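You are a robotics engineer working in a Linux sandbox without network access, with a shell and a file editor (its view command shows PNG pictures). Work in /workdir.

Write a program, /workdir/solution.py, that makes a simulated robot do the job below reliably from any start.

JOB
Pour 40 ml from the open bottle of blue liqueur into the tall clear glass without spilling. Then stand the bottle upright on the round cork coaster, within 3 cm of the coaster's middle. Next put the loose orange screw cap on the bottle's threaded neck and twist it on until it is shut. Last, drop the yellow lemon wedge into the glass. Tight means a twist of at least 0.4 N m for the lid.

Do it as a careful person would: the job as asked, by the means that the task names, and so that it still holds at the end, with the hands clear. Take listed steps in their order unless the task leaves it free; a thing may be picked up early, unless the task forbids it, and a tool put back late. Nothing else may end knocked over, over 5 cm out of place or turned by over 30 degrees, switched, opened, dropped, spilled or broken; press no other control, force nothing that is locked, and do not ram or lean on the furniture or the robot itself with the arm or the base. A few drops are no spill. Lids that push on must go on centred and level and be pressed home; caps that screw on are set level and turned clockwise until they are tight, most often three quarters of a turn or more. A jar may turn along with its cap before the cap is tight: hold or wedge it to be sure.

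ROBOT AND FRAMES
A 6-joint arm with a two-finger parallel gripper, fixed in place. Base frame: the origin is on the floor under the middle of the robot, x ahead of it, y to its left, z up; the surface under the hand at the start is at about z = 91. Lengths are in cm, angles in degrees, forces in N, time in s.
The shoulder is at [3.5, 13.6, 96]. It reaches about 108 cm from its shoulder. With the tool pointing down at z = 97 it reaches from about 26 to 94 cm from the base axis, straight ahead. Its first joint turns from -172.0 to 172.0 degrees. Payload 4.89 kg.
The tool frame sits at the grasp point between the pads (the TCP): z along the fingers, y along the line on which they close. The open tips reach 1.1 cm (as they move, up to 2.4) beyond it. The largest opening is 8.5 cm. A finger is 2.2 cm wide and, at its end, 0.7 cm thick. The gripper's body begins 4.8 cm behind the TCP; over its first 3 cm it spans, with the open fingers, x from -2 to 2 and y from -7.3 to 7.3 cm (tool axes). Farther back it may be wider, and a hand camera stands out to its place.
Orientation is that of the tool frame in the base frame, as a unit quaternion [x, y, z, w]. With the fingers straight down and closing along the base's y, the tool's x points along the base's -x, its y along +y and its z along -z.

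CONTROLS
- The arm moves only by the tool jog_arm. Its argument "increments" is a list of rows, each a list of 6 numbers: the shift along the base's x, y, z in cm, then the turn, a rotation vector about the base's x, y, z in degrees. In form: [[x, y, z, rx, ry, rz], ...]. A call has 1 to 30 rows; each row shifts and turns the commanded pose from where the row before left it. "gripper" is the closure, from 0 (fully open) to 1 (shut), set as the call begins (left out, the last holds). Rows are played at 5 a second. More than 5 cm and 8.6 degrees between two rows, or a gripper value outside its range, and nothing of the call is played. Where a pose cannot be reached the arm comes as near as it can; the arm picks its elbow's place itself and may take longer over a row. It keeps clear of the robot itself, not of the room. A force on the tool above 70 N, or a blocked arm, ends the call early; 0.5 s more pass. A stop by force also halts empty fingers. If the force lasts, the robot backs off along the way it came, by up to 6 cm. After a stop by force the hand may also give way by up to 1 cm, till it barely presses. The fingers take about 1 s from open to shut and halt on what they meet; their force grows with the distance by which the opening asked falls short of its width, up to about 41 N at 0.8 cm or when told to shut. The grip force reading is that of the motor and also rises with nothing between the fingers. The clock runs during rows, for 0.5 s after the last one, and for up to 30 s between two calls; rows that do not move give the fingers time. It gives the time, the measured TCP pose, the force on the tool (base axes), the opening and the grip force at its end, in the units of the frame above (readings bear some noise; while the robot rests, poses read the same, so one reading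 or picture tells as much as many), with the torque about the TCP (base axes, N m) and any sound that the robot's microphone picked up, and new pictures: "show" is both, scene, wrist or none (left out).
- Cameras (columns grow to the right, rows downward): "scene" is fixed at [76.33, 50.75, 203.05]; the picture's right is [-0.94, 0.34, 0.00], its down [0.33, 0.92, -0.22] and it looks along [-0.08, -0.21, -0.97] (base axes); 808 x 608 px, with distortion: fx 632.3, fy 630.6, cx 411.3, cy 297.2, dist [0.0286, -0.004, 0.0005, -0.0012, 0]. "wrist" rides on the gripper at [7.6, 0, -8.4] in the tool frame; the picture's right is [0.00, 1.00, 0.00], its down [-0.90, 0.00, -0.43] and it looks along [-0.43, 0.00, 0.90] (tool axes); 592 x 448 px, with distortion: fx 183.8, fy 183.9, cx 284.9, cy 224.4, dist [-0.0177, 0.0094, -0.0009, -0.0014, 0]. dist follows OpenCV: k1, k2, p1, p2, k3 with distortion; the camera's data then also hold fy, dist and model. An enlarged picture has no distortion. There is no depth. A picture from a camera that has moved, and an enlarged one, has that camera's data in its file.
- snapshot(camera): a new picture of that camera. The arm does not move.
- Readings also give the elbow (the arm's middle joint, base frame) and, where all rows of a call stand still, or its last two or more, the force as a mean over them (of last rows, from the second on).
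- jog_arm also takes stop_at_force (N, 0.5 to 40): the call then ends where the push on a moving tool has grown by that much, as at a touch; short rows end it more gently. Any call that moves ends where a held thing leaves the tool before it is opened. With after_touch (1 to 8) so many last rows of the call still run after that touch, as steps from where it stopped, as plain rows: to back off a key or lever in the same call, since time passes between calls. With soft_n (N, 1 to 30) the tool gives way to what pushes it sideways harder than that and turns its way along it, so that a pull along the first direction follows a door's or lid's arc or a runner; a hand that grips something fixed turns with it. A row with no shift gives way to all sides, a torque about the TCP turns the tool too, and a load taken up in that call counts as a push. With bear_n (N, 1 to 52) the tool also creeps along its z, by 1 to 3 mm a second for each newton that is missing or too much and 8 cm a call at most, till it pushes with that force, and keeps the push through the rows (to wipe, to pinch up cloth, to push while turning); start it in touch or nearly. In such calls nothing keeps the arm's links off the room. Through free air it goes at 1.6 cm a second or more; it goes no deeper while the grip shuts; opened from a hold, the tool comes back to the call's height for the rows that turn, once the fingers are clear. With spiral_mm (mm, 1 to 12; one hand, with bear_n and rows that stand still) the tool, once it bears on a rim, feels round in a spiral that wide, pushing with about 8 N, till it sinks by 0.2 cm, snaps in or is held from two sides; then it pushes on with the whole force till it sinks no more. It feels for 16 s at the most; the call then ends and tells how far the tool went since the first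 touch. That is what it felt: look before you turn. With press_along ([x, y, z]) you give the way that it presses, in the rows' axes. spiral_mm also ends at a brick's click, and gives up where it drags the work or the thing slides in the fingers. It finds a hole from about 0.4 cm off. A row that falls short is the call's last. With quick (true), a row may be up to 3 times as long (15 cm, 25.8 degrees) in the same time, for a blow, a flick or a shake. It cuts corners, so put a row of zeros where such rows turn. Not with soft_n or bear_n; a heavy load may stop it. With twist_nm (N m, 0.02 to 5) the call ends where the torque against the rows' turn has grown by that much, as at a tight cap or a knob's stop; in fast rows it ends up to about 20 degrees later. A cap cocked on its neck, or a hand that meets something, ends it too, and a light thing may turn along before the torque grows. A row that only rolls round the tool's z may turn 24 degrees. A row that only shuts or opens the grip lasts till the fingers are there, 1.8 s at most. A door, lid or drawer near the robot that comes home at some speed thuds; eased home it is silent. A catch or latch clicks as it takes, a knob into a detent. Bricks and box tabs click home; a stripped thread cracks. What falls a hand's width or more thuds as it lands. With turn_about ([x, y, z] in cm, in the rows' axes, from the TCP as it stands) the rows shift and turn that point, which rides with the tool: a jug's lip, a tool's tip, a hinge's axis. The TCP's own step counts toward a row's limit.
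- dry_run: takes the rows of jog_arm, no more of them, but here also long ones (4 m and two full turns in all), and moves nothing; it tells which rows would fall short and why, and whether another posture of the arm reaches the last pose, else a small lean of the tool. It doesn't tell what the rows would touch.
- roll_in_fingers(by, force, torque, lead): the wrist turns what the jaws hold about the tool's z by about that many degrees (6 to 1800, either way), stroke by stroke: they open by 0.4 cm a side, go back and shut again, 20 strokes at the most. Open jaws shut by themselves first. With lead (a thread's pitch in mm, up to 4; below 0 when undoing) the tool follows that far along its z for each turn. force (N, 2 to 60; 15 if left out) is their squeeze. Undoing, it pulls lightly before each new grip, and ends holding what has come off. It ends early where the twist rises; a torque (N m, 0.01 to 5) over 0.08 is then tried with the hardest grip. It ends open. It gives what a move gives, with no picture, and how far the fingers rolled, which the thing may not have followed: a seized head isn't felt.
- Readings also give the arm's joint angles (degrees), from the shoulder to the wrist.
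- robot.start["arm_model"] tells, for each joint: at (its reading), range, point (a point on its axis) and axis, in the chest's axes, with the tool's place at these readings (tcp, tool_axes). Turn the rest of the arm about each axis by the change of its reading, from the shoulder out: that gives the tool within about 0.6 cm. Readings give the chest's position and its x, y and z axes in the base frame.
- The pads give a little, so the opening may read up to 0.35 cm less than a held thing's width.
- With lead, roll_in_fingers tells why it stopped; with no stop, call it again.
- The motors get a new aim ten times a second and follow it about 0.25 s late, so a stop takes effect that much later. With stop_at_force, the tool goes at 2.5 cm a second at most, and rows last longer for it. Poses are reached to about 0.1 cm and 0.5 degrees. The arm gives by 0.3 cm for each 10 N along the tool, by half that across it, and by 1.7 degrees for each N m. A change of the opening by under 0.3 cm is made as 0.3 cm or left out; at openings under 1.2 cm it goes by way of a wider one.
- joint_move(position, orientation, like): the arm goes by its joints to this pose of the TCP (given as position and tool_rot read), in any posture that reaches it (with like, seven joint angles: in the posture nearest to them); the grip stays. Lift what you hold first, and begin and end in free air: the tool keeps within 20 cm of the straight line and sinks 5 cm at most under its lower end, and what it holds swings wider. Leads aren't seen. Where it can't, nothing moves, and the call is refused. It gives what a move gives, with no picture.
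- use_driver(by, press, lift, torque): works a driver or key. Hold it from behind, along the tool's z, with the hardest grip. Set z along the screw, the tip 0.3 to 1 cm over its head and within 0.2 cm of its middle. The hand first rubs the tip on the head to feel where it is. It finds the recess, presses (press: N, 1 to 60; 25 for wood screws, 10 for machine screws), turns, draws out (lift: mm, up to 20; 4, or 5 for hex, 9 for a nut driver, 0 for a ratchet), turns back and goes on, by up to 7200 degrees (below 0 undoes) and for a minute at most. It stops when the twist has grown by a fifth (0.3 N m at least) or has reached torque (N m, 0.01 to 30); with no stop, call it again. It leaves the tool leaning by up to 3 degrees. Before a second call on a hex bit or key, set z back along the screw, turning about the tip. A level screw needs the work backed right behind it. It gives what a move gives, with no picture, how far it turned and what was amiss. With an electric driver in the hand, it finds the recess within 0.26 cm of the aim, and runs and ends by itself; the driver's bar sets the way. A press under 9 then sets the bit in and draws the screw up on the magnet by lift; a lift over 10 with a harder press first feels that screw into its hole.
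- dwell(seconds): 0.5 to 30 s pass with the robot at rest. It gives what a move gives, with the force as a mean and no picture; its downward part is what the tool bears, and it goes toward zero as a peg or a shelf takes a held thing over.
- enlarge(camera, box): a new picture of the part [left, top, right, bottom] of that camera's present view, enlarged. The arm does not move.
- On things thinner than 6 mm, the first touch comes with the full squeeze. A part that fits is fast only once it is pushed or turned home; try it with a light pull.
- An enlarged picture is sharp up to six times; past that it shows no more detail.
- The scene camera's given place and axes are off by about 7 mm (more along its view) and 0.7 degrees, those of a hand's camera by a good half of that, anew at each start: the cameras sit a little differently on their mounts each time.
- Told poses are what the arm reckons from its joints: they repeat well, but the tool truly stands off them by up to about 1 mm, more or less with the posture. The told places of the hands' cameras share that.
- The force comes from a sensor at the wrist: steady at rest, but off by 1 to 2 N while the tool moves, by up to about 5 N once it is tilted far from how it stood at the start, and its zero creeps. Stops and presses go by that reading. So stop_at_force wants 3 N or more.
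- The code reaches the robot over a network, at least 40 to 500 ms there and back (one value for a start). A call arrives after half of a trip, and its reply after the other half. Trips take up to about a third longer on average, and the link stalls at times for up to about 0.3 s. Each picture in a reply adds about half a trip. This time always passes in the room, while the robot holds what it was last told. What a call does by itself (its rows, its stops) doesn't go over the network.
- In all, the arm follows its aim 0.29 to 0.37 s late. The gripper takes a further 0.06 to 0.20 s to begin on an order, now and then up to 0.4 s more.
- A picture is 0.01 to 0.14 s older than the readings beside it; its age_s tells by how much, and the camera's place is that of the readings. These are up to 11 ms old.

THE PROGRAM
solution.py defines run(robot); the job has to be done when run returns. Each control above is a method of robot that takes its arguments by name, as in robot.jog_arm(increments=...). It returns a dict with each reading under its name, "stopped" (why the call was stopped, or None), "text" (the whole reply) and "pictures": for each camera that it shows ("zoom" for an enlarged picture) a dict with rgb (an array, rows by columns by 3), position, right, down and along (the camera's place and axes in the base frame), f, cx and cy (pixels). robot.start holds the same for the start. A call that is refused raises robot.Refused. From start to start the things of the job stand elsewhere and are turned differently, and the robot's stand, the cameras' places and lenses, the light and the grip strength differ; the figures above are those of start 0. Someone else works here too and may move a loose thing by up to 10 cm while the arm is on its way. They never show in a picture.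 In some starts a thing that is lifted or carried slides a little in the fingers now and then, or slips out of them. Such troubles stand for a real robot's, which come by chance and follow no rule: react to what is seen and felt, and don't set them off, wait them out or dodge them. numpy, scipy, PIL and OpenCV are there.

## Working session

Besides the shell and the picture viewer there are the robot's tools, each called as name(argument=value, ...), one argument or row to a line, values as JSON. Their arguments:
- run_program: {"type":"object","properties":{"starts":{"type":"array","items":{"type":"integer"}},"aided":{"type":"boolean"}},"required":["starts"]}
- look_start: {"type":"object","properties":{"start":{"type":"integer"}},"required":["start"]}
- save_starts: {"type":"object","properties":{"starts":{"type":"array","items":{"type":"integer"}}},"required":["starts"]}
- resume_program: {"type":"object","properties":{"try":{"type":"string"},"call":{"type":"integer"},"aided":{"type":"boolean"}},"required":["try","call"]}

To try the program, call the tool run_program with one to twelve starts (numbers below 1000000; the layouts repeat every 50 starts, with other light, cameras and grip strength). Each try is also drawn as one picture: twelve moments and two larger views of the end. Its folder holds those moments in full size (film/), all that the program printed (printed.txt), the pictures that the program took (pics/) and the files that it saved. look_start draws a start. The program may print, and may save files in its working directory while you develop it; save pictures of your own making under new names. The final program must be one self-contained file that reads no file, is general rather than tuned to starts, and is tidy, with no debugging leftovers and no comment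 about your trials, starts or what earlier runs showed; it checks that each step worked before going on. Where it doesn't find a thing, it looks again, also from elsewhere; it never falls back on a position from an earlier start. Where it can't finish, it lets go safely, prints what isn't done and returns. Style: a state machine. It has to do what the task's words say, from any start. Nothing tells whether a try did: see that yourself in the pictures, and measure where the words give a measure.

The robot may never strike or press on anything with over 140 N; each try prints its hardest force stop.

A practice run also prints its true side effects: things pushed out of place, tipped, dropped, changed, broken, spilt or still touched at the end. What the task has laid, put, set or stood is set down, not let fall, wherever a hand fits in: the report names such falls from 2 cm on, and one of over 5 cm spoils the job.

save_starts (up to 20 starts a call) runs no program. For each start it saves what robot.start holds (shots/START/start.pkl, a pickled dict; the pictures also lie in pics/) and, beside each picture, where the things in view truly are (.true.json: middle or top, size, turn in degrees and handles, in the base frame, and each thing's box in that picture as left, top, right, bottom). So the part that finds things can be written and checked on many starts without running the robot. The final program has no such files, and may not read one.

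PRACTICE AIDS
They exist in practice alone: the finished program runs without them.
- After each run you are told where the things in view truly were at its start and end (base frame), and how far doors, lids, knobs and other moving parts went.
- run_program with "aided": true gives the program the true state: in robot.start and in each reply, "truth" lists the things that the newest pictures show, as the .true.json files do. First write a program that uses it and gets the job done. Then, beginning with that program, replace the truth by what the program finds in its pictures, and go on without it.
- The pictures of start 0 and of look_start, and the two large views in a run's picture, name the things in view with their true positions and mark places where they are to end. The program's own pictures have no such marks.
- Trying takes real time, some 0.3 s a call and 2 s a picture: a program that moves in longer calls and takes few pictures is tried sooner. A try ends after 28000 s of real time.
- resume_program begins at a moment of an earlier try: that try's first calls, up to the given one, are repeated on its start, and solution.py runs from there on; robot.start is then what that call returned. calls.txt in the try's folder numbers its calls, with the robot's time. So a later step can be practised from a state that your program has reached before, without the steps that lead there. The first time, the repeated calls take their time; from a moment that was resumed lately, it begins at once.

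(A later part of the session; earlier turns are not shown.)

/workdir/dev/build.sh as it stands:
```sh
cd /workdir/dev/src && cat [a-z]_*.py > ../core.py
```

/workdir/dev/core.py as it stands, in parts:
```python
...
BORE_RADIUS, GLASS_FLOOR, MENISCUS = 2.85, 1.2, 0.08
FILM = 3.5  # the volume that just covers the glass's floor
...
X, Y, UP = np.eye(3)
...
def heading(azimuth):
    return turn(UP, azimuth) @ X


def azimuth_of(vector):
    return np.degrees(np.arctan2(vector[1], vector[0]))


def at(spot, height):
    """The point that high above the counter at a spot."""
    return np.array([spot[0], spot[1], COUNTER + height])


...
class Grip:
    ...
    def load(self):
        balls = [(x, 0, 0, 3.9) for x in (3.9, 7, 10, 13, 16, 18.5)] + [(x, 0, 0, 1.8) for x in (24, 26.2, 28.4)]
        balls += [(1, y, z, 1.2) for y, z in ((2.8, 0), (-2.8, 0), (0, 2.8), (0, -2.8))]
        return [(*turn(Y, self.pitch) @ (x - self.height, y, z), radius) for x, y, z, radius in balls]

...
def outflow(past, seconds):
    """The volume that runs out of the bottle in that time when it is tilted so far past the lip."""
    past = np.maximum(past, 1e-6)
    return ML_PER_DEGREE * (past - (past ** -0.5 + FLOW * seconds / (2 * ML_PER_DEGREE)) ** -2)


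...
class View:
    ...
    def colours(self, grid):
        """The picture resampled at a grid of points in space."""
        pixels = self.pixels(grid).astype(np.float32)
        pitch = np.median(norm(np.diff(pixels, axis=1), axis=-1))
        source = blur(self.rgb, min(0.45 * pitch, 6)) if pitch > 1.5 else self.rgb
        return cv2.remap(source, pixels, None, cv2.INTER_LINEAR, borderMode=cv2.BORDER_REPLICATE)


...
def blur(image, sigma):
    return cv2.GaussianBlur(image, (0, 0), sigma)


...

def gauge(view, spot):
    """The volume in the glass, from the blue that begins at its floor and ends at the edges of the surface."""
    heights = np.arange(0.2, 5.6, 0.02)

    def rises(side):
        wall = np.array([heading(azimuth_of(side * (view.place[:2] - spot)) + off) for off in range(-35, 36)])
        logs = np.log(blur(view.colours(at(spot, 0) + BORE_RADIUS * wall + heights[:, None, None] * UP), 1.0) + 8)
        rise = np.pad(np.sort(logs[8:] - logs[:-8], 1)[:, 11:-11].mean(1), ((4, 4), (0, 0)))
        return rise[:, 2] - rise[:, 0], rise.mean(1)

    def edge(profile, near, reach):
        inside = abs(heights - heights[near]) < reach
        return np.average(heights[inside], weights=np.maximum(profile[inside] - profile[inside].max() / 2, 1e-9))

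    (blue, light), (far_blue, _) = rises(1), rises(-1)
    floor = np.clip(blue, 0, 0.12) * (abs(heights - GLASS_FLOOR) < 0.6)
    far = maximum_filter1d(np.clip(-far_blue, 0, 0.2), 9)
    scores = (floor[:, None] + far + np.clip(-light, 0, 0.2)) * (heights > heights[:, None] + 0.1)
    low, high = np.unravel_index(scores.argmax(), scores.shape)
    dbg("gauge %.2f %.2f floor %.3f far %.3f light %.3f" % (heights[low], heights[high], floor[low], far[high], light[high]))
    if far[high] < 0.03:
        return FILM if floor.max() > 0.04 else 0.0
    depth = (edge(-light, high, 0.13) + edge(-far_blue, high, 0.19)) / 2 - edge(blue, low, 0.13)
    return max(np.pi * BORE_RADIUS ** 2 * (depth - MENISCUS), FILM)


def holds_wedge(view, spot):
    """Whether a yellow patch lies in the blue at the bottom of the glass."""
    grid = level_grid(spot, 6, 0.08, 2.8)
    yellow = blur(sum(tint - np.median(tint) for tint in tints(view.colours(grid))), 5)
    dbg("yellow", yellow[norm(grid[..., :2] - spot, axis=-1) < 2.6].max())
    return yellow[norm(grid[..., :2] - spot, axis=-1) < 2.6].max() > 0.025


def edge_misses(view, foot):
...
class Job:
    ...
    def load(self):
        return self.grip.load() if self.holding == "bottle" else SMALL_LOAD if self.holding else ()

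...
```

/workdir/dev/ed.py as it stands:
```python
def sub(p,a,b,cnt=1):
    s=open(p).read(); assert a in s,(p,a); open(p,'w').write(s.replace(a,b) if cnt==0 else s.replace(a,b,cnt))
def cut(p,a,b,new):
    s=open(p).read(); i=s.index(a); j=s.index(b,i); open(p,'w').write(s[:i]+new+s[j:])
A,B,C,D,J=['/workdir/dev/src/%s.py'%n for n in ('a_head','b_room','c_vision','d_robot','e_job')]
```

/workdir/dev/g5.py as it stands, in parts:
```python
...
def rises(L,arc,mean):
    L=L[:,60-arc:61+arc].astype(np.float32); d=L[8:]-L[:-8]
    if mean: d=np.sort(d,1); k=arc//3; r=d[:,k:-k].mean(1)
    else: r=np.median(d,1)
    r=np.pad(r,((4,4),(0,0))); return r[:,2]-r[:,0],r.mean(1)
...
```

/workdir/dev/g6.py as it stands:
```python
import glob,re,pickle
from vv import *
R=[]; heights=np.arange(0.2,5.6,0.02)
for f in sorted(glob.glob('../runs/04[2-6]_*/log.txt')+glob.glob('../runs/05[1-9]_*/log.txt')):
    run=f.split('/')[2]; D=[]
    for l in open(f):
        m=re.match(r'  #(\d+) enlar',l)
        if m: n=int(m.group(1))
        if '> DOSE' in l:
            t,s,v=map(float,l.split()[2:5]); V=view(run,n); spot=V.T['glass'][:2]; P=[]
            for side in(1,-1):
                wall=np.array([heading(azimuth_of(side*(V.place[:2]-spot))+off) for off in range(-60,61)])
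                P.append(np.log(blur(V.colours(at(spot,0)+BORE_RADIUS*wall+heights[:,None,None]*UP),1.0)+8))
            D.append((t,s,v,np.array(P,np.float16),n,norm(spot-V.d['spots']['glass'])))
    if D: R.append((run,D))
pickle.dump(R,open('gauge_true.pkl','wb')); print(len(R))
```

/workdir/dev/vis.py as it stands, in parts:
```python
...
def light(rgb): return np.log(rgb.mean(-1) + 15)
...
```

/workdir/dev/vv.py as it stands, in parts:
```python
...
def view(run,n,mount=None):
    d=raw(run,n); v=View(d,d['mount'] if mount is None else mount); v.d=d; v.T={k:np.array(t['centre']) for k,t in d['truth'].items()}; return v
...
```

View /workdir/dev/m.jpg

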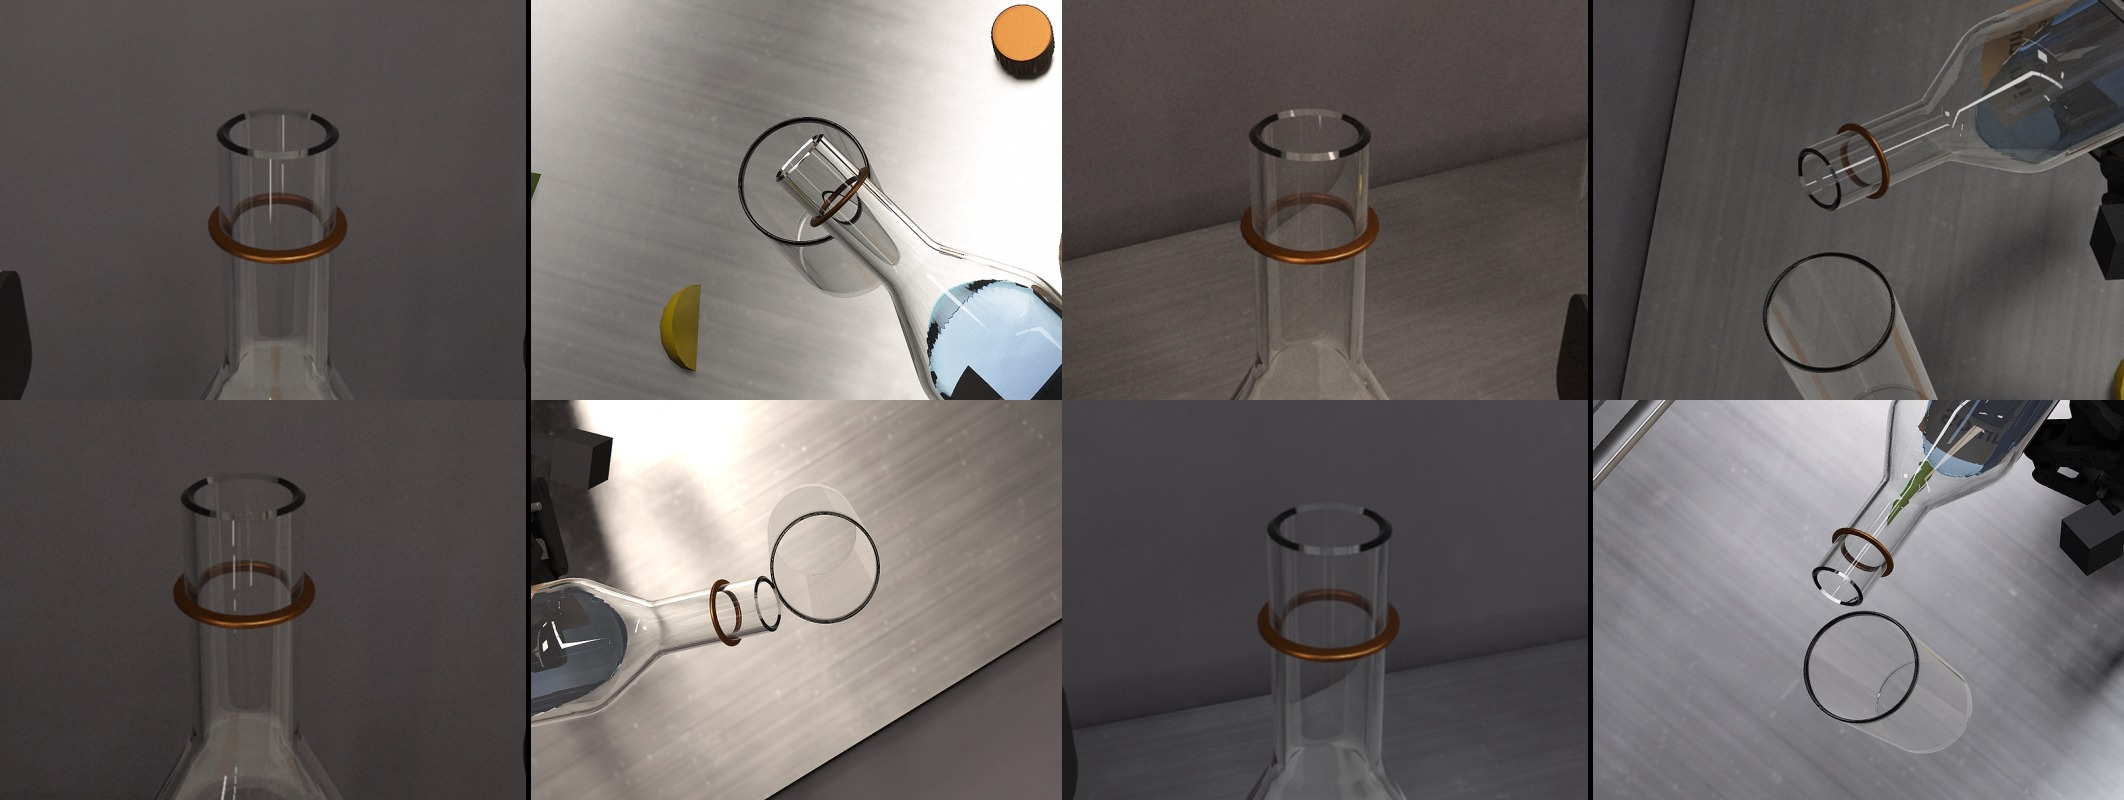

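```bash
cd /workdir/dev; sed -i "s/heights=np.arange(0.2,5.6,0.02)/heights=np.arange(-0.8,6.4,0.02)/; s/spot=V.T\['glass'\]\[:2\]/spot=V.d['spots']['glass']/; s/gauge_true/gauge_wide/" g6.py; python g6.py
cat > g7.py <<'E'
import pickle,numpy as np
from g5 import rises,maximum_filter1d,K
R=pickle.load(open('gauge_wide.pkl','rb')); H0=np.arange(-0.8,6.4,0.02)
def est(P,shift,v=0):
    H=H0+shift; keep=(H>-0.2)&(H<5.8); H=H[keep]
    (blue,light),(far_blue,_)=rises(P[0][keep],35,1),rises(P[1][keep],35,1)
    def edge(profile,near,reach):
        inside=abs(H-H[near])<reach
        return np.average(H[inside],weights=np.maximum(profile[inside]-profile[inside].max()/2,1e-9))
    far=maximum_filter1d(np.clip(-far_blue,0,.2),9)
    high=(far*np.clip(-light,0,.2)).argmax()
    floor=blue*(abs(H-1.2)<1.0)*(H<H[high]-0.1)
    info=(H[high],far[high],-light[high],floor.max())
    if min(far[high]/.045,-light[high]/.025,floor.max()/.02)<1:
        return (3.5 if min(far.max(),blue.max())>.04 else 0.),info
    low=(floor>0.6*floor.max()).argmax()+2
    depth=(edge(-light,high,.13)+edge(-far_blue,high,.19))/2-edge(blue,low,.13)
    return max(K*(depth-.08),3.5),info
for run,D in R:
    E=np.array([[est(d[3],s)[0] for s in(0,-.35,.35)] for d in D]); old=np.array([d[2] for d in D])
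    bad=(abs(E-old[:,None]).max(1)>1.6)
    if bad.any():
        print(run[:3]+run[9:],' '.join('%.1f'%e for e in E[:,0]),'|',' '.join('#%d old %.1f new %s i%s'%(D[i][4],old[i],E[i].round(1),np.round(est(D[i][3],0)[1],3)) for i in np.flatnonzero(bad))[:330])
E
python g7.py
```

```text
40
042122 5.8 18.6 33.8 37.8 42.8 | #59 old 2.0 new [5.8 5.8 5.8] i[1.7   0.068 0.094 0.033] #66 old 14.8 new [18.6 18.6 18.6] i[2.24  0.05  0.088 0.028] #80 old 34.2 new [37.8 37.8 37.8] i[2.96  0.058 0.095 0.03 ] #87 old 39.3 new [42.8 42.8 42.8] i[3.12  0.058 0.097 0.028]
042128 3.5 11.5 27.6 30.0 36.6 37.0 39.3 40.9 | #33 old 0.0 new [3.5 3.5 3.5] i[0.64  0.099 0.013 0.002] #40 old 9.2 new [11.5 11.5 11.5] i[1.66  0.133 0.205 0.055]
042131 0.0 4.4 15.3 28.5 32.0 38.1 41.0 | #97 old 0.0 new [0.  0.  3.5] i[-0.1    0.034  0.013  0.   ] #118 old 26.5 new [28.5 28.5 28.5] i[2.24  0.139 0.145 0.049]
042148 0.0 17.5 25.9 38.2 42.6 | #54 old 36.2 new [38.2 38.2 38.2] i[2.32  0.122 0.128 0.048]
043128 3.5 13.7 27.7 33.5 38.4 42.3 | #53 old 0.0 new [3.5 3.5 3.5] i[0.7   0.096 0.013 0.002]
044122 3.9 16.7 23.4 27.0 33.2 34.4 37.6 39.9 42.7 43.4 | #124 old 1.5 new [3.9 3.9 3.9] i[1.68  0.068 0.084 0.039] #131 old 13.8 new [16.7 16.7 16.7] i[2.14  0.056 0.091 0.027] #138 old 20.4 new [23.4 23.4 23.4] i[2.4   0.056 0.099 0.03 ] #145 old 23.5 new [27. 27. 27.] i[2.54  0.054 0.088 0.027] #159 old 32.7 new [34.4 34.4 34.4] i[2.86  0.058 0.094 0.029] #166 old 35.2 new [37.6 37.
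044131 0.0 3.5 28.9 30.8 32.0 38.9 39.3 | #55 old 0.0 new [3.5 3.5 3.5] i[0.58  0.054 0.017 0.002]
045100 3.5 11.0 23.8 31.1 35.2 44.6 | #38 old 3.5 new [3.5 0.  3.5] i[-0.02   0.038  0.01   0.   ] #59 old 28.1 new [31.1 31.1 31.1] i[2.14  0.176 0.21  0.09 ]
045101 0.0 7.4 30.2 30.9 35.0 35.2 35.5 36.2 36.6 37.1 37.2 38.4 | #91 old 38.3 new [36.6 36.6 36.6] i[2.9   0.124 0.115 0.061]
045110 8.5 23.6 26.8 32.2 38.3 | #39 old 5.6 new [8.5 8.5 8.5] i[2.12  0.08  0.066 0.038] #46 old 26.0 new [23.6 23.6 23.6] i[2.62  0.074 0.07  0.036] #53 old 28.6 new [26.8 26.8 26.8] i[2.8   0.08  0.066 0.035]
046100 0.0 0.0 7.0 26.4 31.5 35.9 38.5 41.5 | #96 old 39.3 new [41.5 41.5 41.5] i[2.54  0.153 0.195 0.075]
046115 3.5 11.3 35.1 36.5 42.8 | #43 old 5.1 new [11.3 11.3 11.3] i[1.44  0.079 0.089 0.038] #50 old 31.6 new [35.1 35.1 35.1] i[2.32  0.087 0.059 0.035] #57 old 32.7 new [36.5 36.5 36.5] i[2.48  0.099 0.075 0.04 ] #63 old 39.3 new [42.8 42.8 42.8] i[2.64  0.08  0.062 0.034]
046122 3.5 11.9 37.6 39.6 | #67 old 7.7 new [11.9 11.9 11.9] i[1.96  0.07  0.111 0.033] #74 old 35.7 new [37.6 37.6 37.6] i[2.9   0.064 0.099 0.031]
051113 0.0 3.5 11.7 26.5 30.9 37.7 45.8 | #63 old 29.1 new [30.9 30.9 30.9] i[2.4   0.151 0.213 0.075]
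051116 3.5 6.7 17.9 33.4 36.9 37.5 38.6 | #36 old 0.0 new [3.5 3.5 3.5] i[0.02  0.012 0.055 0.   ]
051119 0.0 0.0 7.4 19.6 25.1 30.9 36.5 37.2 41.1 41.7 | #55 old 17.4 new [19.6 19.6 19.6] i[1.98  0.065 0.051 0.026] #69 old 32.7 new [30.9 30.9 30.9] i[2.32  0.059 0.048 0.024] #75 old 33.7 new [36.5 36.5 36.5] i[2.58  0.063 0.04  0.022] #81 old 34.7 new [37.2 37.2 37.2] i[2.64  0.067 0.046 0.027] #88 old 38.3 new [41.1 41.1 41.1] i[2.74  0.073 0.045 0.026]
051124 0.0 13.3 23.7 32.4 35.2 38.3 42.8 | #77 old 40.8 new [42.8 42.8 42.8] i[3.18  0.133 0.104 0.052]
054120 3.5 8.9 32.9 42.4 | #41 old 3.5 new [8.9 8.  8.9] i[0.9   0.156 0.183 0.071]
054122 3.5 12.6 23.9 32.8 37.6 41.4 | #51 old 0.0 new [3.5 3.5 3.5] i[0.94  0.046 0.015 0.004] #57 old 10.9 new [12.6 12.6 12.6] i[2.    0.062 0.1   0.029] #63 old 21.8 new [23.9 23.9 23.9] i[2.38  0.052 0.092 0.028] #69 old 31.1 new [32.8 32.8 32.8] i[2.8   0.057 0.091 0.028] #75 old 34.9 new [37.6 37.6 37.6] i[2.94  0.061 0.091 0.028] #81 old 38.7 new [41.4 41.4 4
054129 3.5 3.5 3.5 3.5 5.5 14.9 | #35 old 18.3 new [3.5 3.5 3.5] i[1.52  0.06  0.017 0.004] #41 old 16.6 new [3.5 3.5 3.5] i[1.54  0.056 0.014 0.003] #47 old 22.5 new [3.5 3.5 3.5] i[1.58  0.098 0.013 0.003]
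```

```bash
cd /workdir/dev; cat > e1.py <<'E'
from ed import *
cut(C,'def gauge(view, spot):','def holds_wedge','''def gauge(view, spot):
    """The volume in the glass, from the blue that begins at its floor and ends at the edges of the surface."""
    heights, toward = np.arange(-0.2, 5.8, 0.02), azimuth_of(view.place[:2] - spot)
    arc = BORE_RADIUS * np.array([heading(toward + off) for off in range(-35, 36)])

    def rises(wall):
        """How the blue and the lightness grow up a part of the wall."""
        logs = np.log(blur(view.colours(wall + heights[:, None, None] * UP), 1.0) + 8)
        rise = np.pad(np.sort(logs[8:] - logs[:-8], 1)[:, 11:-11].mean(1), ((4, 4), (0, 0)))
        return rise[:, 2] - rise[:, 0], rise.mean(1)

    def edges(aside):
        axis = at(spot, 0) + aside * heading(toward + 90)
        (blue, light), (far_blue, _) = rises(axis + arc), rises(axis - arc)
        surface = np.clip(-light, 0, None) * maximum_filter1d(np.clip(-far_blue, 0, None), 7)
        return surface.max(), heights[surface.argmax()], blue, -light, -far_blue

    def edge(profile, near):
        """The height and the strength of the edge near a height."""
        inside = abs(heights - near) < 0.15
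        strength = profile[inside].max()
        return np.average(heights[inside], weights=np.maximum(profile[inside] - strength / 2, 1e-9)), strength

    _, surface, blue, near, far = max(map(edges, np.arange(-9, 10) / 10), key=lambda found: found[0])
    below = blue * (abs(heights - GLASS_FLOOR) < 1.0) * (heights < surface - 0.12)
    floor = heights[(below > 0.6 * below.max()).argmax()] + 0.05
    levels, strengths = np.transpose([edge(blue, floor), edge(near, surface), edge(far, surface)])
    dbg("gauge", levels, strengths * 100, "%.3f" % below.max())
    if below.max() < 0.02 or strengths[1] < 0.025 or strengths[2] < 0.04:
        return FILM if min(blue.max(), far.max()) > 0.045 else 0.0
    return max(np.pi * BORE_RADIUS ** 2 * (levels[1:].mean() - levels[0] - MENISCUS), FILM)


''')
E
python e1.py; sh build.sh
cat > g8.py <<'E'
import glob,re,pickle,sys
import core
from vv import *
from multiprocessing import Pool
def one(f):
    run=f.split('/')[2]; D=[]; info=[]; core.dbg=lambda *a:info.append(a)
    for l in open(f):
        m=re.match(r'  #(\d+) enlar',l)
        if m: n=int(m.group(1))
        if '> DOSE' in l:
            t,s,v=map(float,l.split()[2:5]); V=view(run,n); spot=V.d['spots']['glass']; true=V.T['glass'][:2]; u=(V.place[:2]-spot)/norm(V.place[:2]-spot)
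            vs=[gauge(V,p) for p in(true+.4*u,true-.4*u+.3*u[::-1]*(1,-1),spot)]; D.append((t,s,v,n,vs,info[-1][1:]))
    return run,D
if __name__=='__main__':
    with Pool(2) as p: R=[r for r in p.map(one,sorted(glob.glob('../runs/04[2-6]_*/log.txt')+glob.glob('../runs/05[1-9]_*/log.txt'))) if r[1]]
    pickle.dump(R,open('g8.pkl','wb'))
E
time OMP_NUM_THREADS=1 python g8.py
cat > g9.py <<'E'
import pickle,numpy as np
from scipy.optimize import least_squares
from core import outflow
R=pickle.load(open('g8.pkl','rb')); np.set_printoptions(precision=2,suppress=True,linewidth=200); S=[]
for run,D in R:
    E=np.array([d[4] for d in D]); old=np.array([d[2] for d in D]); bad=(np.ptp(E,axis=1)>1.6)|(abs(E[:,2]-old)>2.5)
    S+=[d[5][1] for d in D if d[4][2]>5]
    if bad.any(): print(run[:3]+run[9:],' '.join('%.1f'%e for e in E[:,2]),'|',' '.join('#%d old %.1f %s %s%s'%(D[i][3],old[i],E[i].round(1),D[i][5][0],D[i][5][1].round(1)) for i in np.flatnonzero(bad))[:250])
print(np.percentile(S,[0,5,50],axis=0))
for name,get in(('old',lambda d:d[2]),('new',lambda d:d[4][2])):
    res=[];last=[]
    for run,D in R:
        V=np.array([get(d) for d in D]); v0=np.r_[0,V[:-1]]; t,s=np.array([d[:2] for d in D]).T; ok=np.r_[0,[d[4][2] for d in D][:-1]]>8; last.append(V[-1])
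        if ok.sum()<3: continue
        f=lambda b:((outflow(t-b-v0/46,s)-(V-v0))/(1+.05*abs(V-v0)))[ok]
        res+=list(least_squares(f,[t[-1]-1.4],loss='soft_l1').fun)
    print(name,'rms %.2f mad %.2f'%(np.std(res),np.median(np.abs(res))),np.median(last))
E
python g9.py
```

```text
042107 8.2 21.0 27.9 36.0 36.8 39.8 | #59 old 8.2 [7.9 9.8 8.2] [1.42 1.85 1.8 ][ 8.1 21.6 15.6] #66 old 20.4 [20.6 23.  21. ] [1.41 2.33 2.3 ][ 8.1 20.6 15.6] #73 old 27.6 [27.4 30.  27.9] [1.4  2.58 2.56][ 7.9 17.8 15.8] #80 old 35.7 [35.5 38.2 36. ] [1.39 2.89 2.88][ 7.8 15.9 15.8] #8
042117 6.3 16.5 27.4 35.4 36.7 38.8 42.0 | #33 old 5.1 [5.2 7.1 6.3] [1.08 1.41 1.41][ 7.2 24.  14.8] #40 old 15.8 [15.1 17.3 16.5] [1.07 1.8  1.8 ][ 7.2 22.5 14.5] #47 old 26.5 [25.8 28.3 27.4] [1.08 2.23 2.24][ 7.2 21.8 14.3] #54 old 34.2 [33.7 36.4 35.4] [1.12 2.59 2.6 ][ 7.2 21.2 14.1] #6
042122 5.3 18.1 32.8 37.0 42.2 | #59 old 2.0 [4.6 6.4 5.3] [1.4  1.71 1.67][ 5.7 22.8 13.1] #66 old 14.8 [17.5 19.4 18.1] [1.44 2.26 2.2 ][ 5.7 21.8 11.8] #73 old 32.7 [31.9 34.4 32.8] [1.38 2.77 2.72][ 5.9 20.9  9.6] #80 old 34.2 [36.  38.6 37. ] [1.39 2.94 2.91][ 5.8 20.9  9.1] #8
042128 3.5 11.7 27.7 30.1 37.0 37.1 39.4 41.0 | #33 old 0.0 [3.5 3.5 3.5] [0.17 0.62 0.76][ 0.2  1.7 11.9] #40 old 9.2 [10.4 12.4 11.7] [1.15 1.68 1.71][ 6.4 26.2 15.1] #47 old 26.5 [26.1 28.5 27.7] [1.12 2.27 2.29][ 6.3 24.1 15.1] #54 old 29.6 [28.4 31.  30.1] [1.17 2.41 2.44][ 6.4 23.5 15.3] #61
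042131 0.0 4.5 15.4 28.4 32.1 38.1 41.0 | #104 old 4.6 [3.5 5.3 4.5] [1.02 1.28 1.29][ 6.5 25.3 16.6] #111 old 15.3 [14.1 16.3 15.4] [1.06 1.74 1.75][ 6.5 22.7 15.5] #118 old 26.5 [26.9 29.4 28.4] [1.03 2.22 2.24][ 6.5 21.1 16.3] #125 old 30.6 [30.4 33.1 32.1] [1.09 2.41 2.43][ 6.5 21.2 16. 
042148 0.0 17.6 25.9 38.0 42.5 | #40 old 16.3 [15.2 17.4 17.6] [0.74 1.48 1.54][ 6.6 22.5 14.3] #47 old 24.5 [23.2 25.7 25.9] [0.74 1.79 1.87][ 6.8 21.3 14.6] #54 old 36.2 [34.9 37.7 38. ] [0.78 2.31 2.39][ 6.6 19.1 13.9] #61 old 41.3 [39.2 42.2 42.5] [0.69 2.4  2.48][ 7.  18.5 14.4
043128 3.5 13.9 27.9 33.7 38.4 42.5 | #53 old 0.0 [3.5 3.5 3.5] [-0.1   0.64  0.72][ 0.8  1.7 11.9] #60 old 13.3 [12.6 14.7 13.9] [1.14 1.75 1.78][ 6.4 26.2 14.8] #67 old 27.6 [26.3 28.8 27.9] [1.13 2.29 2.32][ 6.3 24.2 15.4] #73 old 33.2 [31.9 34.6 33.7] [1.11 2.49 2.52][ 6.4 23.7 15.2]
044107 7.2 22.5 32.1 33.2 34.2 37.3 40.8 | #49 old 6.1 [6.8 8.8 7.2] [1.42 1.8  1.76][ 8.3 21.8 16.1] #56 old 22.5 [22.1 24.4 22.5] [1.41 2.39 2.36][ 8.  20.6 15.6] #63 old 32.2 [31.6 34.3 32.1] [1.42 2.76 2.75][ 8.  17.7 15.7] #70 old 33.2 [32.6 35.3 33.2] [1.42 2.81 2.79][ 8.1 17.1 15.3] #7
044122 4.9 15.4 23.1 26.1 32.1 33.3 36.7 39.0 41.7 42.9 | #124 old 1.5 [4.1 6.  4.9] [1.39 1.68 1.65][ 5.7 23.1 13. ] #131 old 13.8 [14.7 16.6 15.4] [1.4  2.11 2.05][ 5.6 22.1 12.3] #138 old 20.4 [22.5 24.4 23.1] [1.41 2.43 2.36][ 5.7 21.7 11. ] #145 old 23.5 [25.5 27.5 26.1] [1.43 2.57 2.5 ][ 5.9 21.9 10.4
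044131 0.0 3.5 29.0 30.9 32.2 39.0 39.3 | #55 old 0.0 [3.5 3.5 3.5] [0.34 0.66 0.79][ 0.2  1.4 13. ] #62 old 28.1 [27.5 30.1 29. ] [1.02 2.23 2.24][ 6.7 21.9 16.3] #69 old 30.1 [29.3 32.  30.9] [0.99 2.27 2.29][ 6.6 21.4 16.2] #76 old 31.1 [30.7 33.4 32.2] [1.02 2.36 2.37][ 6.6 20.6 16.2] #8
045100 0.0 11.1 23.9 31.2 35.3 44.7 | #38 old 3.5 [0. 0. 0.] [0.15 0.48 0.45][0.2 3.1 2.2] #45 old 10.2 [ 9.5 11.6 11.1] [0.92 1.42 1.46][ 9.4 27.  16.7] #52 old 23.5 [21.9 24.5 23.9] [0.9  1.89 1.94][ 9.3 26.2 17.1] #59 old 28.1 [29.  31.9 31.2] [0.91 2.18 2.23][ 9.3 25.6 17.2] #66 old 
045101 0.0 7.5 30.3 31.0 35.1 35.3 35.7 36.3 36.7 37.2 37.3 38.4 | #43 old 7.7 [7.  8.8 7.5] [1.33 1.73 1.69][ 6.2 15.4 11.6] #50 old 30.1 [29.6 32.2 30.3] [1.33 2.63 2.57][ 6.2 13.1 11.9] #57 old 30.6 [30.4 32.8 31. ] [1.35 2.67 2.61][ 6.1 12.7 12.1] #63 old 36.2 [34.3 37.  35.1] [1.35 2.83 2.78][ 6.2 12.7 12.6] #7
045102 30.1 33.4 35.2 37.4 37.5 37.9 39.0 40.1 | #36 old 29.6 [29.4 31.9 30.1] [1.12 2.38 2.37][ 7.3 21.2 15.5] #42 old 33.7 [32.7 35.3 33.4] [1.11 2.51 2.5 ][ 7.3 20.8 15.8] #49 old 34.7 [34.5 37.1 35.2] [1.16 2.62 2.61][ 7.2 20.5 15.8] #55 old 36.7 [36.8 39.5 37.4] [1.14 2.69 2.67][ 7.3 20.3 15.6
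045103 5.7 25.4 30.4 33.1 38.0 38.3 39.8 | #36 old 4.6 [4.6 6.4 5.7] [0.78 1.08 1.1 ][ 8.9 25.6 17.5] #43 old 24.5 [23.9 26.3 25.4] [0.82 1.88 1.92][ 9.  23.1 17.3] #50 old 30.1 [28.7 31.3 30.4] [0.85 2.1  2.14][ 9.1 20.1 17.2] #57 old 32.7 [31.4 34.  33.1] [0.81 2.16 2.21][ 9.  19.1 17.3] #6
045105 5.8 17.5 28.3 34.2 40.5 | #36 old 4.6 [3.6 5.4 5.8] [0.79 1.05 1.14][10.5 17.  13.3] #43 old 16.3 [15.  17.2 17.5] [0.88 1.6  1.69][10.7 13.7 14.2] #50 old 27.6 [25.6 28.2 28.3] [0.91 2.06 2.13][10.3 12.5 14.1] #57 old 33.2 [31.3 34.  34.2] [0.92 2.31 2.38][10.6 10.5 14. ] #6
045106 0.0 7.1 26.0 27.8 30.5 32.3 35.5 37.9 38.7 39.5 | #36 old 3.5 [0. 0. 0.] [-0.    0.08  0.16][0.5 7.2 4.1] #43 old 6.1 [6.  7.8 7.1] [1.29 1.63 1.66][ 8.1 24.2 16.2] #50 old 25.5 [24.6 27.  26. ] [1.28 2.37 2.4 ][ 8.  21.9 16.2] #57 old 27.0 [26.3 28.7 27.8] [1.28 2.42 2.47][ 8.3 20.5 15.8] #64 old 2
045110 6.5 22.0 25.0 30.1 35.2 | #39 old 5.6 [6.8 8.9 6.5] [1.74 2.12 2.03][ 9.2 23.7 16.7] #46 old 26.0 [22.4 25.  22. ] [1.66 2.64 2.56][ 9.5 23.6 17.2] #53 old 28.6 [25.4 28.2 25. ] [1.72 2.82 2.73][ 9.5 22.9 17.3] #60 old 33.7 [30.5 33.4 30.1] [1.7  3.   2.92][ 9.5 22.2 17.2] #6
046100 0.0 0.0 7.3 26.7 31.8 36.1 38.7 41.6 | #60 old 6.1 [5.7 7.6 7.3] [0.93 1.28 1.32][ 8.5 26.6 15.2] #67 old 26.0 [24.6 27.  26.7] [0.95 2.05 2.1 ][ 8.7 24.  15.5] #74 old 31.1 [29.4 32.1 31.8] [0.9  2.19 2.26][ 8.8 23.3 15.5] #80 old 35.2 [33.7 36.5 36.1] [0.92 2.38 2.44][ 8.7 22.4 15.6] #8
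046102 6.5 19.7 32.3 40.8 | #36 old 5.6 [5.8 7.6 6.5] [1.09 1.42 1.42][ 7.3 25.8 15.6] #42 old 19.4 [19.  21.2 19.7] [1.1  1.96 1.95][ 7.2 23.1 15.9] #49 old 32.2 [31.6 34.1 32.3] [1.14 2.5  2.48][ 7.4 21.1 15.6] #56 old 40.8 [40.  42.9 40.8] [1.14 2.82 2.81][ 7.3 20.1 15.2]
046111 16.0 26.6 33.7 36.2 38.3 38.8 | #35 old 16.3 [14.2 16.4 16. ] [1.1  1.79 1.83][ 9.7 22.  16.9] #42 old 26.0 [24.5 27.  26.6] [1.12 2.22 2.27][ 9.5 20.5 16.6] #48 old 33.7 [31.4 34.2 33.7] [1.13 2.5  2.55][ 9.7 19.9 16.4] #54 old 36.2 [33.9 36.6 36.2] [1.13 2.61 2.65][ 9.6 19.2 16.4
046112 4.4 15.5 26.8 34.8 36.3 39.5 | #36 old 5.1 [4.1 5.9 4.4] [1.35 1.63 1.58][ 7.2 18.8 13.2] #43 old 16.3 [15.1 17.3 15.5] [1.36 2.08 2.03][ 7.6 16.4 13.9] #50 old 27.0 [26.3 28.8 26.8] [1.37 2.52 2.47][ 7.2 16.4 13.8] #56 old 34.7 [34.1 36.9 34.8] [1.34 2.8  2.76][ 7.3 14.5 14.4] #6
046113 12.6 26.5 32.2 38.5 39.4 | #36 old 11.7 [11.9 13.8 12.6] [1.17 1.73 1.75][ 7.6 22.4 14.3] #43 old 26.0 [25.6 27.9 26.5] [1.16 2.27 2.29][ 7.8 21.2 14.3] #49 old 32.2 [31.1 33.7 32.2] [1.16 2.48 2.52][ 7.7 20.2 15.5] #55 old 37.8 [37.4 40.1 38.5] [1.15 2.72 2.76][ 7.5 20.3 14.9
046114 3.5 11.8 20.9 30.0 34.3 37.5 38.5 40.8 | #58 old 12.2 [10.6 12.8 11.8] [1.13 1.67 1.69][ 8.8 28.4 16.7] #65 old 19.9 [19.4 21.9 20.9] [1.12 2.01 2.04][ 8.9 26.8 17.1] #71 old 30.6 [28.4 31.2 30. ] [1.1  2.34 2.38][ 8.8 22.9 16.5] #77 old 35.7 [32.6 35.5 34.3] [1.1  2.5  2.55][ 8.9 20.4 17. 
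046115 3.5 8.6 32.8 34.7 39.9 | #43 old 5.1 [7.  9.  8.6] [1.   1.4  1.43][ 7.4 25.7 16.8] #50 old 31.6 [30.7 33.3 32.8] [0.99 2.33 2.38][ 7.4 19.7 17.6] #57 old 32.7 [32.5 35.3 34.7] [1.04 2.46 2.51][ 7.4 19.1 17.5] #63 old 39.3 [37.6 40.4 39.9] [1.   2.61 2.67][ 7.4 18.  17.6]
046122 0.0 11.8 36.9 38.9 | #60 old 3.5 [3.5 3.5 0. ] [0.22 0.51 0.48][0.5 2.9 4.7] #67 old 7.7 [10.9 13.1 11.8] [1.39 1.95 1.91][ 6.1 23.5 13.9] #74 old 35.7 [35.6 38.3 36.9] [1.34 2.88 2.86][ 6.  20.7 10. ] #81 old 39.8 [37.8 40.7 38.9] [1.37 2.99 2.97][ 6.2 21.9  9.8]
051112 4.0 19.5 25.1 30.2 35.6 38.9 | #36 old 5.1 [3.6 5.4 4. ] [1.34 1.61 1.55][ 7.5 19.  13.4] #43 old 20.9 [19.1 21.3 19.5] [1.35 2.23 2.17][ 7.6 16.5 13.9] #50 old 25.0 [24.6 27.1 25.1] [1.35 2.43 2.38][ 7.  16.5 13.8] #57 old 31.6 [29.7 32.2 30.2] [1.38 2.67 2.62][ 7.4 14.7 13.9] #6
051113 0.0 3.5 11.7 26.5 30.9 37.7 45.8 | #50 old 10.7 [11.  12.9 11.7] [1.14 1.67 1.69][ 7.3 23.8 14.4] #57 old 26.0 [25.5 27.9 26.5] [1.14 2.24 2.28][ 7.4 22.5 14.7] #63 old 29.1 [30.  32.5 30.9] [1.16 2.43 2.47][ 7.3 22.3 14.9] #70 old 36.7 [36.7 39.4 37.7] [1.16 2.7  2.74][ 7.4 22.  14.8
051116 0.0 6.7 17.8 33.4 36.7 37.5 38.6 | #36 old 0.0 [0.  3.5 0. ] [-0.03  0.02 -0.03][0.2 5.9 2. ] #43 old 6.6 [5.6 7.5 6.7] [1.29 1.64 1.62][10.3 25.6 18.2] #50 old 18.9 [16.5 18.7 17.8] [1.31 2.09 2.09][10.2 22.2 18.4] #57 old 34.2 [31.8 34.5 33.4] [1.31 2.7  2.7 ][10.4 21.2 18.6] #63 ol
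051119 0.0 0.0 8.3 19.8 24.7 31.5 35.5 38.9 40.6 42.4 | #49 old 7.1 [7.4 9.3 8.3] [1.1  1.51 1.5 ][ 5.6 19.5 14.6] #55 old 17.4 [18.7 20.9 19.8] [1.1  1.95 1.95][ 5.3 18.1 14.8] #62 old 25.0 [23.7 26.1 24.7] [1.11 2.16 2.16][ 5.5 17.3 14.7] #69 old 32.7 [30.2 32.9 31.5] [1.09 2.4  2.4 ][ 5.6 15.6 15.5] #7
051121 3.5 14.2 27.0 34.1 36.2 39.6 | #42 old 14.8 [12.5 14.8 14.2] [1.11 1.73 1.76][ 8.9 27.1 18. ] #49 old 27.0 [25.  27.6 27. ] [1.07 2.19 2.23][ 9.3 25.4 18. ] #55 old 34.2 [31.9 34.7 34.1] [1.1  2.49 2.55][ 9.2 23.5 18.4] #61 old 36.2 [34.  37.  36.2] [1.07 2.54 2.59][ 8.8 23.9 18.8
051123 21.0 31.9 34.2 35.5 38.7 39.8 | #36 old 19.9 [18.8 21.1 21. ] [1.03 1.91 1.94][ 7.  27.4 15.3] #43 old 31.1 [29.5 32.1 31.9] [1.02 2.34 2.37][ 7.  25.4 15.4] #50 old 33.2 [31.7 34.4 34.2] [1.   2.4  2.44][ 7.  26.  15.2] #57 old 34.2 [33.  35.8 35.5] [1.08 2.53 2.56][ 7.1 26.3 15.4
051124 0.0 13.4 23.9 32.5 35.3 38.3 43.0 | #43 old 13.8 [12.9 15.  13.4] [1.45 2.08 2.03][ 7.1 22.6 14.7] #50 old 24.0 [23.3 25.8 23.9] [1.43 2.46 2.43][ 7.1 19.9 15.7] #56 old 31.6 [31.7 34.5 32.5] [1.41 2.79 2.75][ 7.3 18.3 15.4] #63 old 33.7 [34.6 37.4 35.3] [1.39 2.88 2.84][ 7.3 18.2 14.8
054120 3.5 9.0 33.0 42.6 | #41 old 3.5 [7.2 9.5 9. ] [0.48 0.88 0.95][ 8.6 24.2 15.6] #47 old 32.5 [30.8 33.8 33. ] [0.56 1.9  1.97][ 8.7 21.9 15.5] #53 old 41.9 [40.  43.4 42.6] [0.53 2.25 2.32][ 8.7 21.9 15.7]
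054122 3.5 12.3 23.2 31.7 36.3 40.3 | #51 old 0.0 [3.5 3.5 3.5] [0.87 1.02 0.96][0.5 1.2 9.5] #57 old 10.9 [11.6 13.6 12.3] [1.41 2.   1.94][ 5.9 22.8 12.9] #63 old 21.8 [22.4 24.5 23.2] [1.38 2.4  2.34][ 5.9 22.4 11.6] #69 old 31.1 [31.  33.1 31.7] [1.43 2.77 2.72][ 5.8 20.9  9.9] #75 o
054125 5.8 16.6 27.2 31.2 37.4 40.4 | #35 old 5.6 [5.2 7.1 5.8] [1.28 1.61 1.57][ 9.6 23.6 16.2] #41 old 16.4 [15.9 18.2 16.6] [1.26 2.   1.98][10.1 22.9 15.9] #47 old 27.1 [26.5 29.  27.2] [1.29 2.44 2.43][ 9.9 19.9 16.1] #53 old 31.2 [30.4 33.1 31.2] [1.28 2.59 2.58][10.  18.5 16.4] #5
054126 19.4 29.8 33.3 34.0 37.8 41.0 | #38 old 19.4 [20.  22.3 19.4] [1.53 2.41 2.34][ 8.2 23.4 15.4] #44 old 29.8 [30.3 33.1 29.8] [1.53 2.81 2.75][ 8.1 21.5 15.2] #50 old 33.3 [33.7 36.7 33.3] [1.52 2.93 2.87][ 8.6 22.1 15.6] #56 old 34.0 [34.4 37.4 34. ] [1.48 2.92 2.86][ 8.8 22.1 15.5
054127 0.0 0.0 10.9 16.5 26.0 33.5 37.7 40.6 | #47 old 10.2 [ 9.6 11.8 10.9] [1.22 1.73 1.74][ 7.2 15.9 14.1] #53 old 16.0 [15.1 17.5 16.5] [1.21 1.93 1.94][ 7.1 15.  14.2] #59 old 25.4 [24.4 27.  26. ] [1.22 2.31 2.32][ 7.2 13.1 14.4] #65 old 33.0 [31.7 34.6 33.5] [1.19 2.57 2.59][ 7.2 11.7 14.1
054129 0.0 0.0 3.5 3.5 6.1 15.4 | #35 old 18.3 [0. 0. 0.] [-0.04  0.47  0.47][0.2 7.3 2.6] #41 old 16.6 [0. 0. 0.] [-0.12  0.5   0.51][0.  6.8 2.7] #47 old 22.5 [3.5 3.5 3.5] [0.61 1.54 1.65][0.3 1.2 9.8] #59 old 5.0 [5.7 7.7 6.1] [1.71 2.05 2.01][ 8.6 22.7 14.9] #65 old 14.9 [15.  1
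054130 39.8 | #35 old 39.8 [37.5 40.3 39.8] [1.2  2.82 2.84][ 8.8 15.5 32.5]
054132 3.5 11.6 24.6 32.2 35.6 37.5 41.4 | #41 old 11.5 [10.3 12.4 11.6] [1.06 1.6  1.59][ 8.8 19.4 15.2] #47 old 24.3 [23.1 25.5 24.6] [1.08 2.13 2.12][ 8.9 19.2 15.1] #53 old 31.9 [30.7 33.3 32.2] [1.09 2.44 2.43][ 8.9 17.9 15.6] #59 old 35.4 [33.8 36.6 35.6] [1.06 2.53 2.53][ 8.9 18.  15.9
[[ 5.34  9.76  8.93]
 [ 5.7  12.66  9.85]
 [ 7.4  20.7  15.49]]
old rms 2.04 mad 0.95 39.8
new rms 1.83 mad 0.90 40.41667766741061
real	0m56.105s
user	1m46.292s
sys	0m0.187s
```

```bash
cd /workdir/dev; grep "DOSE\|SLID\|line up" ../runs/051_start113/log.txt | cut -c1-110 | tail -14;  grep "DOSE\|SLID" ../runs/045_start100/log.txt | cut -c1-110 | tail -8; cat > g10.py <<'E'
import pickle,numpy as np
from scipy.optimize import least_squares
from core import outflow
R=pickle.load(open('g8.pkl','rb')); K=np.pi*2.85**2
for w in(0,.25,.5):
    get=lambda d:d[4][2] if d[4][2]<=3.5 else K*((1-w)*d[5][0][1]+w*d[5][0][2]-d[5][0][0]-.08)
    res=[];last=[]
    for run,D in R:
        V=np.array([get(d) for d in D]); v0=np.r_[0,V[:-1]]; t,s=np.array([d[:2] for d in D]).T; ok=v0>8; last.append(V[-1]-D[-1][4][2])
        if ok.sum()<3: continue
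        f=lambda b:((outflow(t-b-v0/46,s)-(V-v0))/(1+.05*abs(V-v0)))[ok]
        res+=list(least_squares(f,[t[-1]-1.4],loss='soft_l1').fun)
    print(w,'rms %.2f mad %.2f'%(np.std(res),np.median(np.abs(res))),np.median(last),np.std(last))
E
python g10.py
```

```text
   > DOSE 85.97 4.50 3.5 past 1.16 wanted 13.0 predicted 15.6 got 3.5
   > line up [79.7  37.35] [79.8, 37.4, 98.5] [-0.05 -0.   -0.02]
   > SLID bottle [ 1.96  0.04 -0.1 ] tilt 65 call 48
   > DOSE 86.55 4.80 10.7 past 0.90 wanted 13.0 predicted 11.7 got 7.2
   > line up [79.7  37.35] [79.8, 37.4, 98.5] [-0.51 -0.   -0.16]
   > DOSE 86.98 4.60 26.0 past 1.04 wanted 13.0 predicted 13.7 got 15.3
   > line up [79.69 37.35] [79.8, 37.4, 98.5] [-0.09  0.   -0.  ]
   > DOSE 87.21 2.30 29.1 past 0.95 wanted 7.4 predicted 6.8 got 3.1
   > line up [79.7  37.35] [79.8, 37.4, 98.5] [ 0.01 -0.   -0.01]
   > DOSE 87.23 3.80 36.7 past 0.81 wanted 6.0 predicted 8.3 got 7.7
   > line up [79.7  37.35] [79.8, 37.4, 98.5] [-0.06  0.    0.02]
   > DOSE 87.04 4.00 44.4 past 0.43 wanted 2.5 predicted 3.5 got 7.7
   > SLID bottle [ 1.41 -0.   -0.03] tilt 0 call 81
   > SLID lemon [-13.17  -1.09   9.66] tilt 138 call 137
   > DOSE 86.19 5.90 23.5 past 0.97 wanted 14.0 predicted 15.0 got 13.3
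   > DOSE 86.40 4.50 28.1 past 0.83 wanted 8.7 predicted 9.8 got 4.6
   > DOSE 86.29 6.00 34.7 past 0.52 wanted 6.5 predicted 6.4 got 6.6
   > SLID bottle [-0.85 -0.04 -0.01] tilt 64 call 67
   > DOSE 86.25 6.10 44.9 past 0.34 wanted 3.3 predicted 3.5 got 10.2
   > SLID bottle [-0.83 -0.2   0.31] tilt 0 call 78
   > SLID lemon [-0.75 -0.21  2.26] tilt 93 call 161
   > SLID lemon [11.87 -0.1  11.54] tilt 120 call 164
0 rms 1.83 mad 0.87 -0.16736525787952772 0.5255257393962125
0.25 rms 1.83 mad 0.89 -0.08368262893976564 0.26276286969810625
0.5 rms 1.83 mad 0.90 0.0 0.0
```

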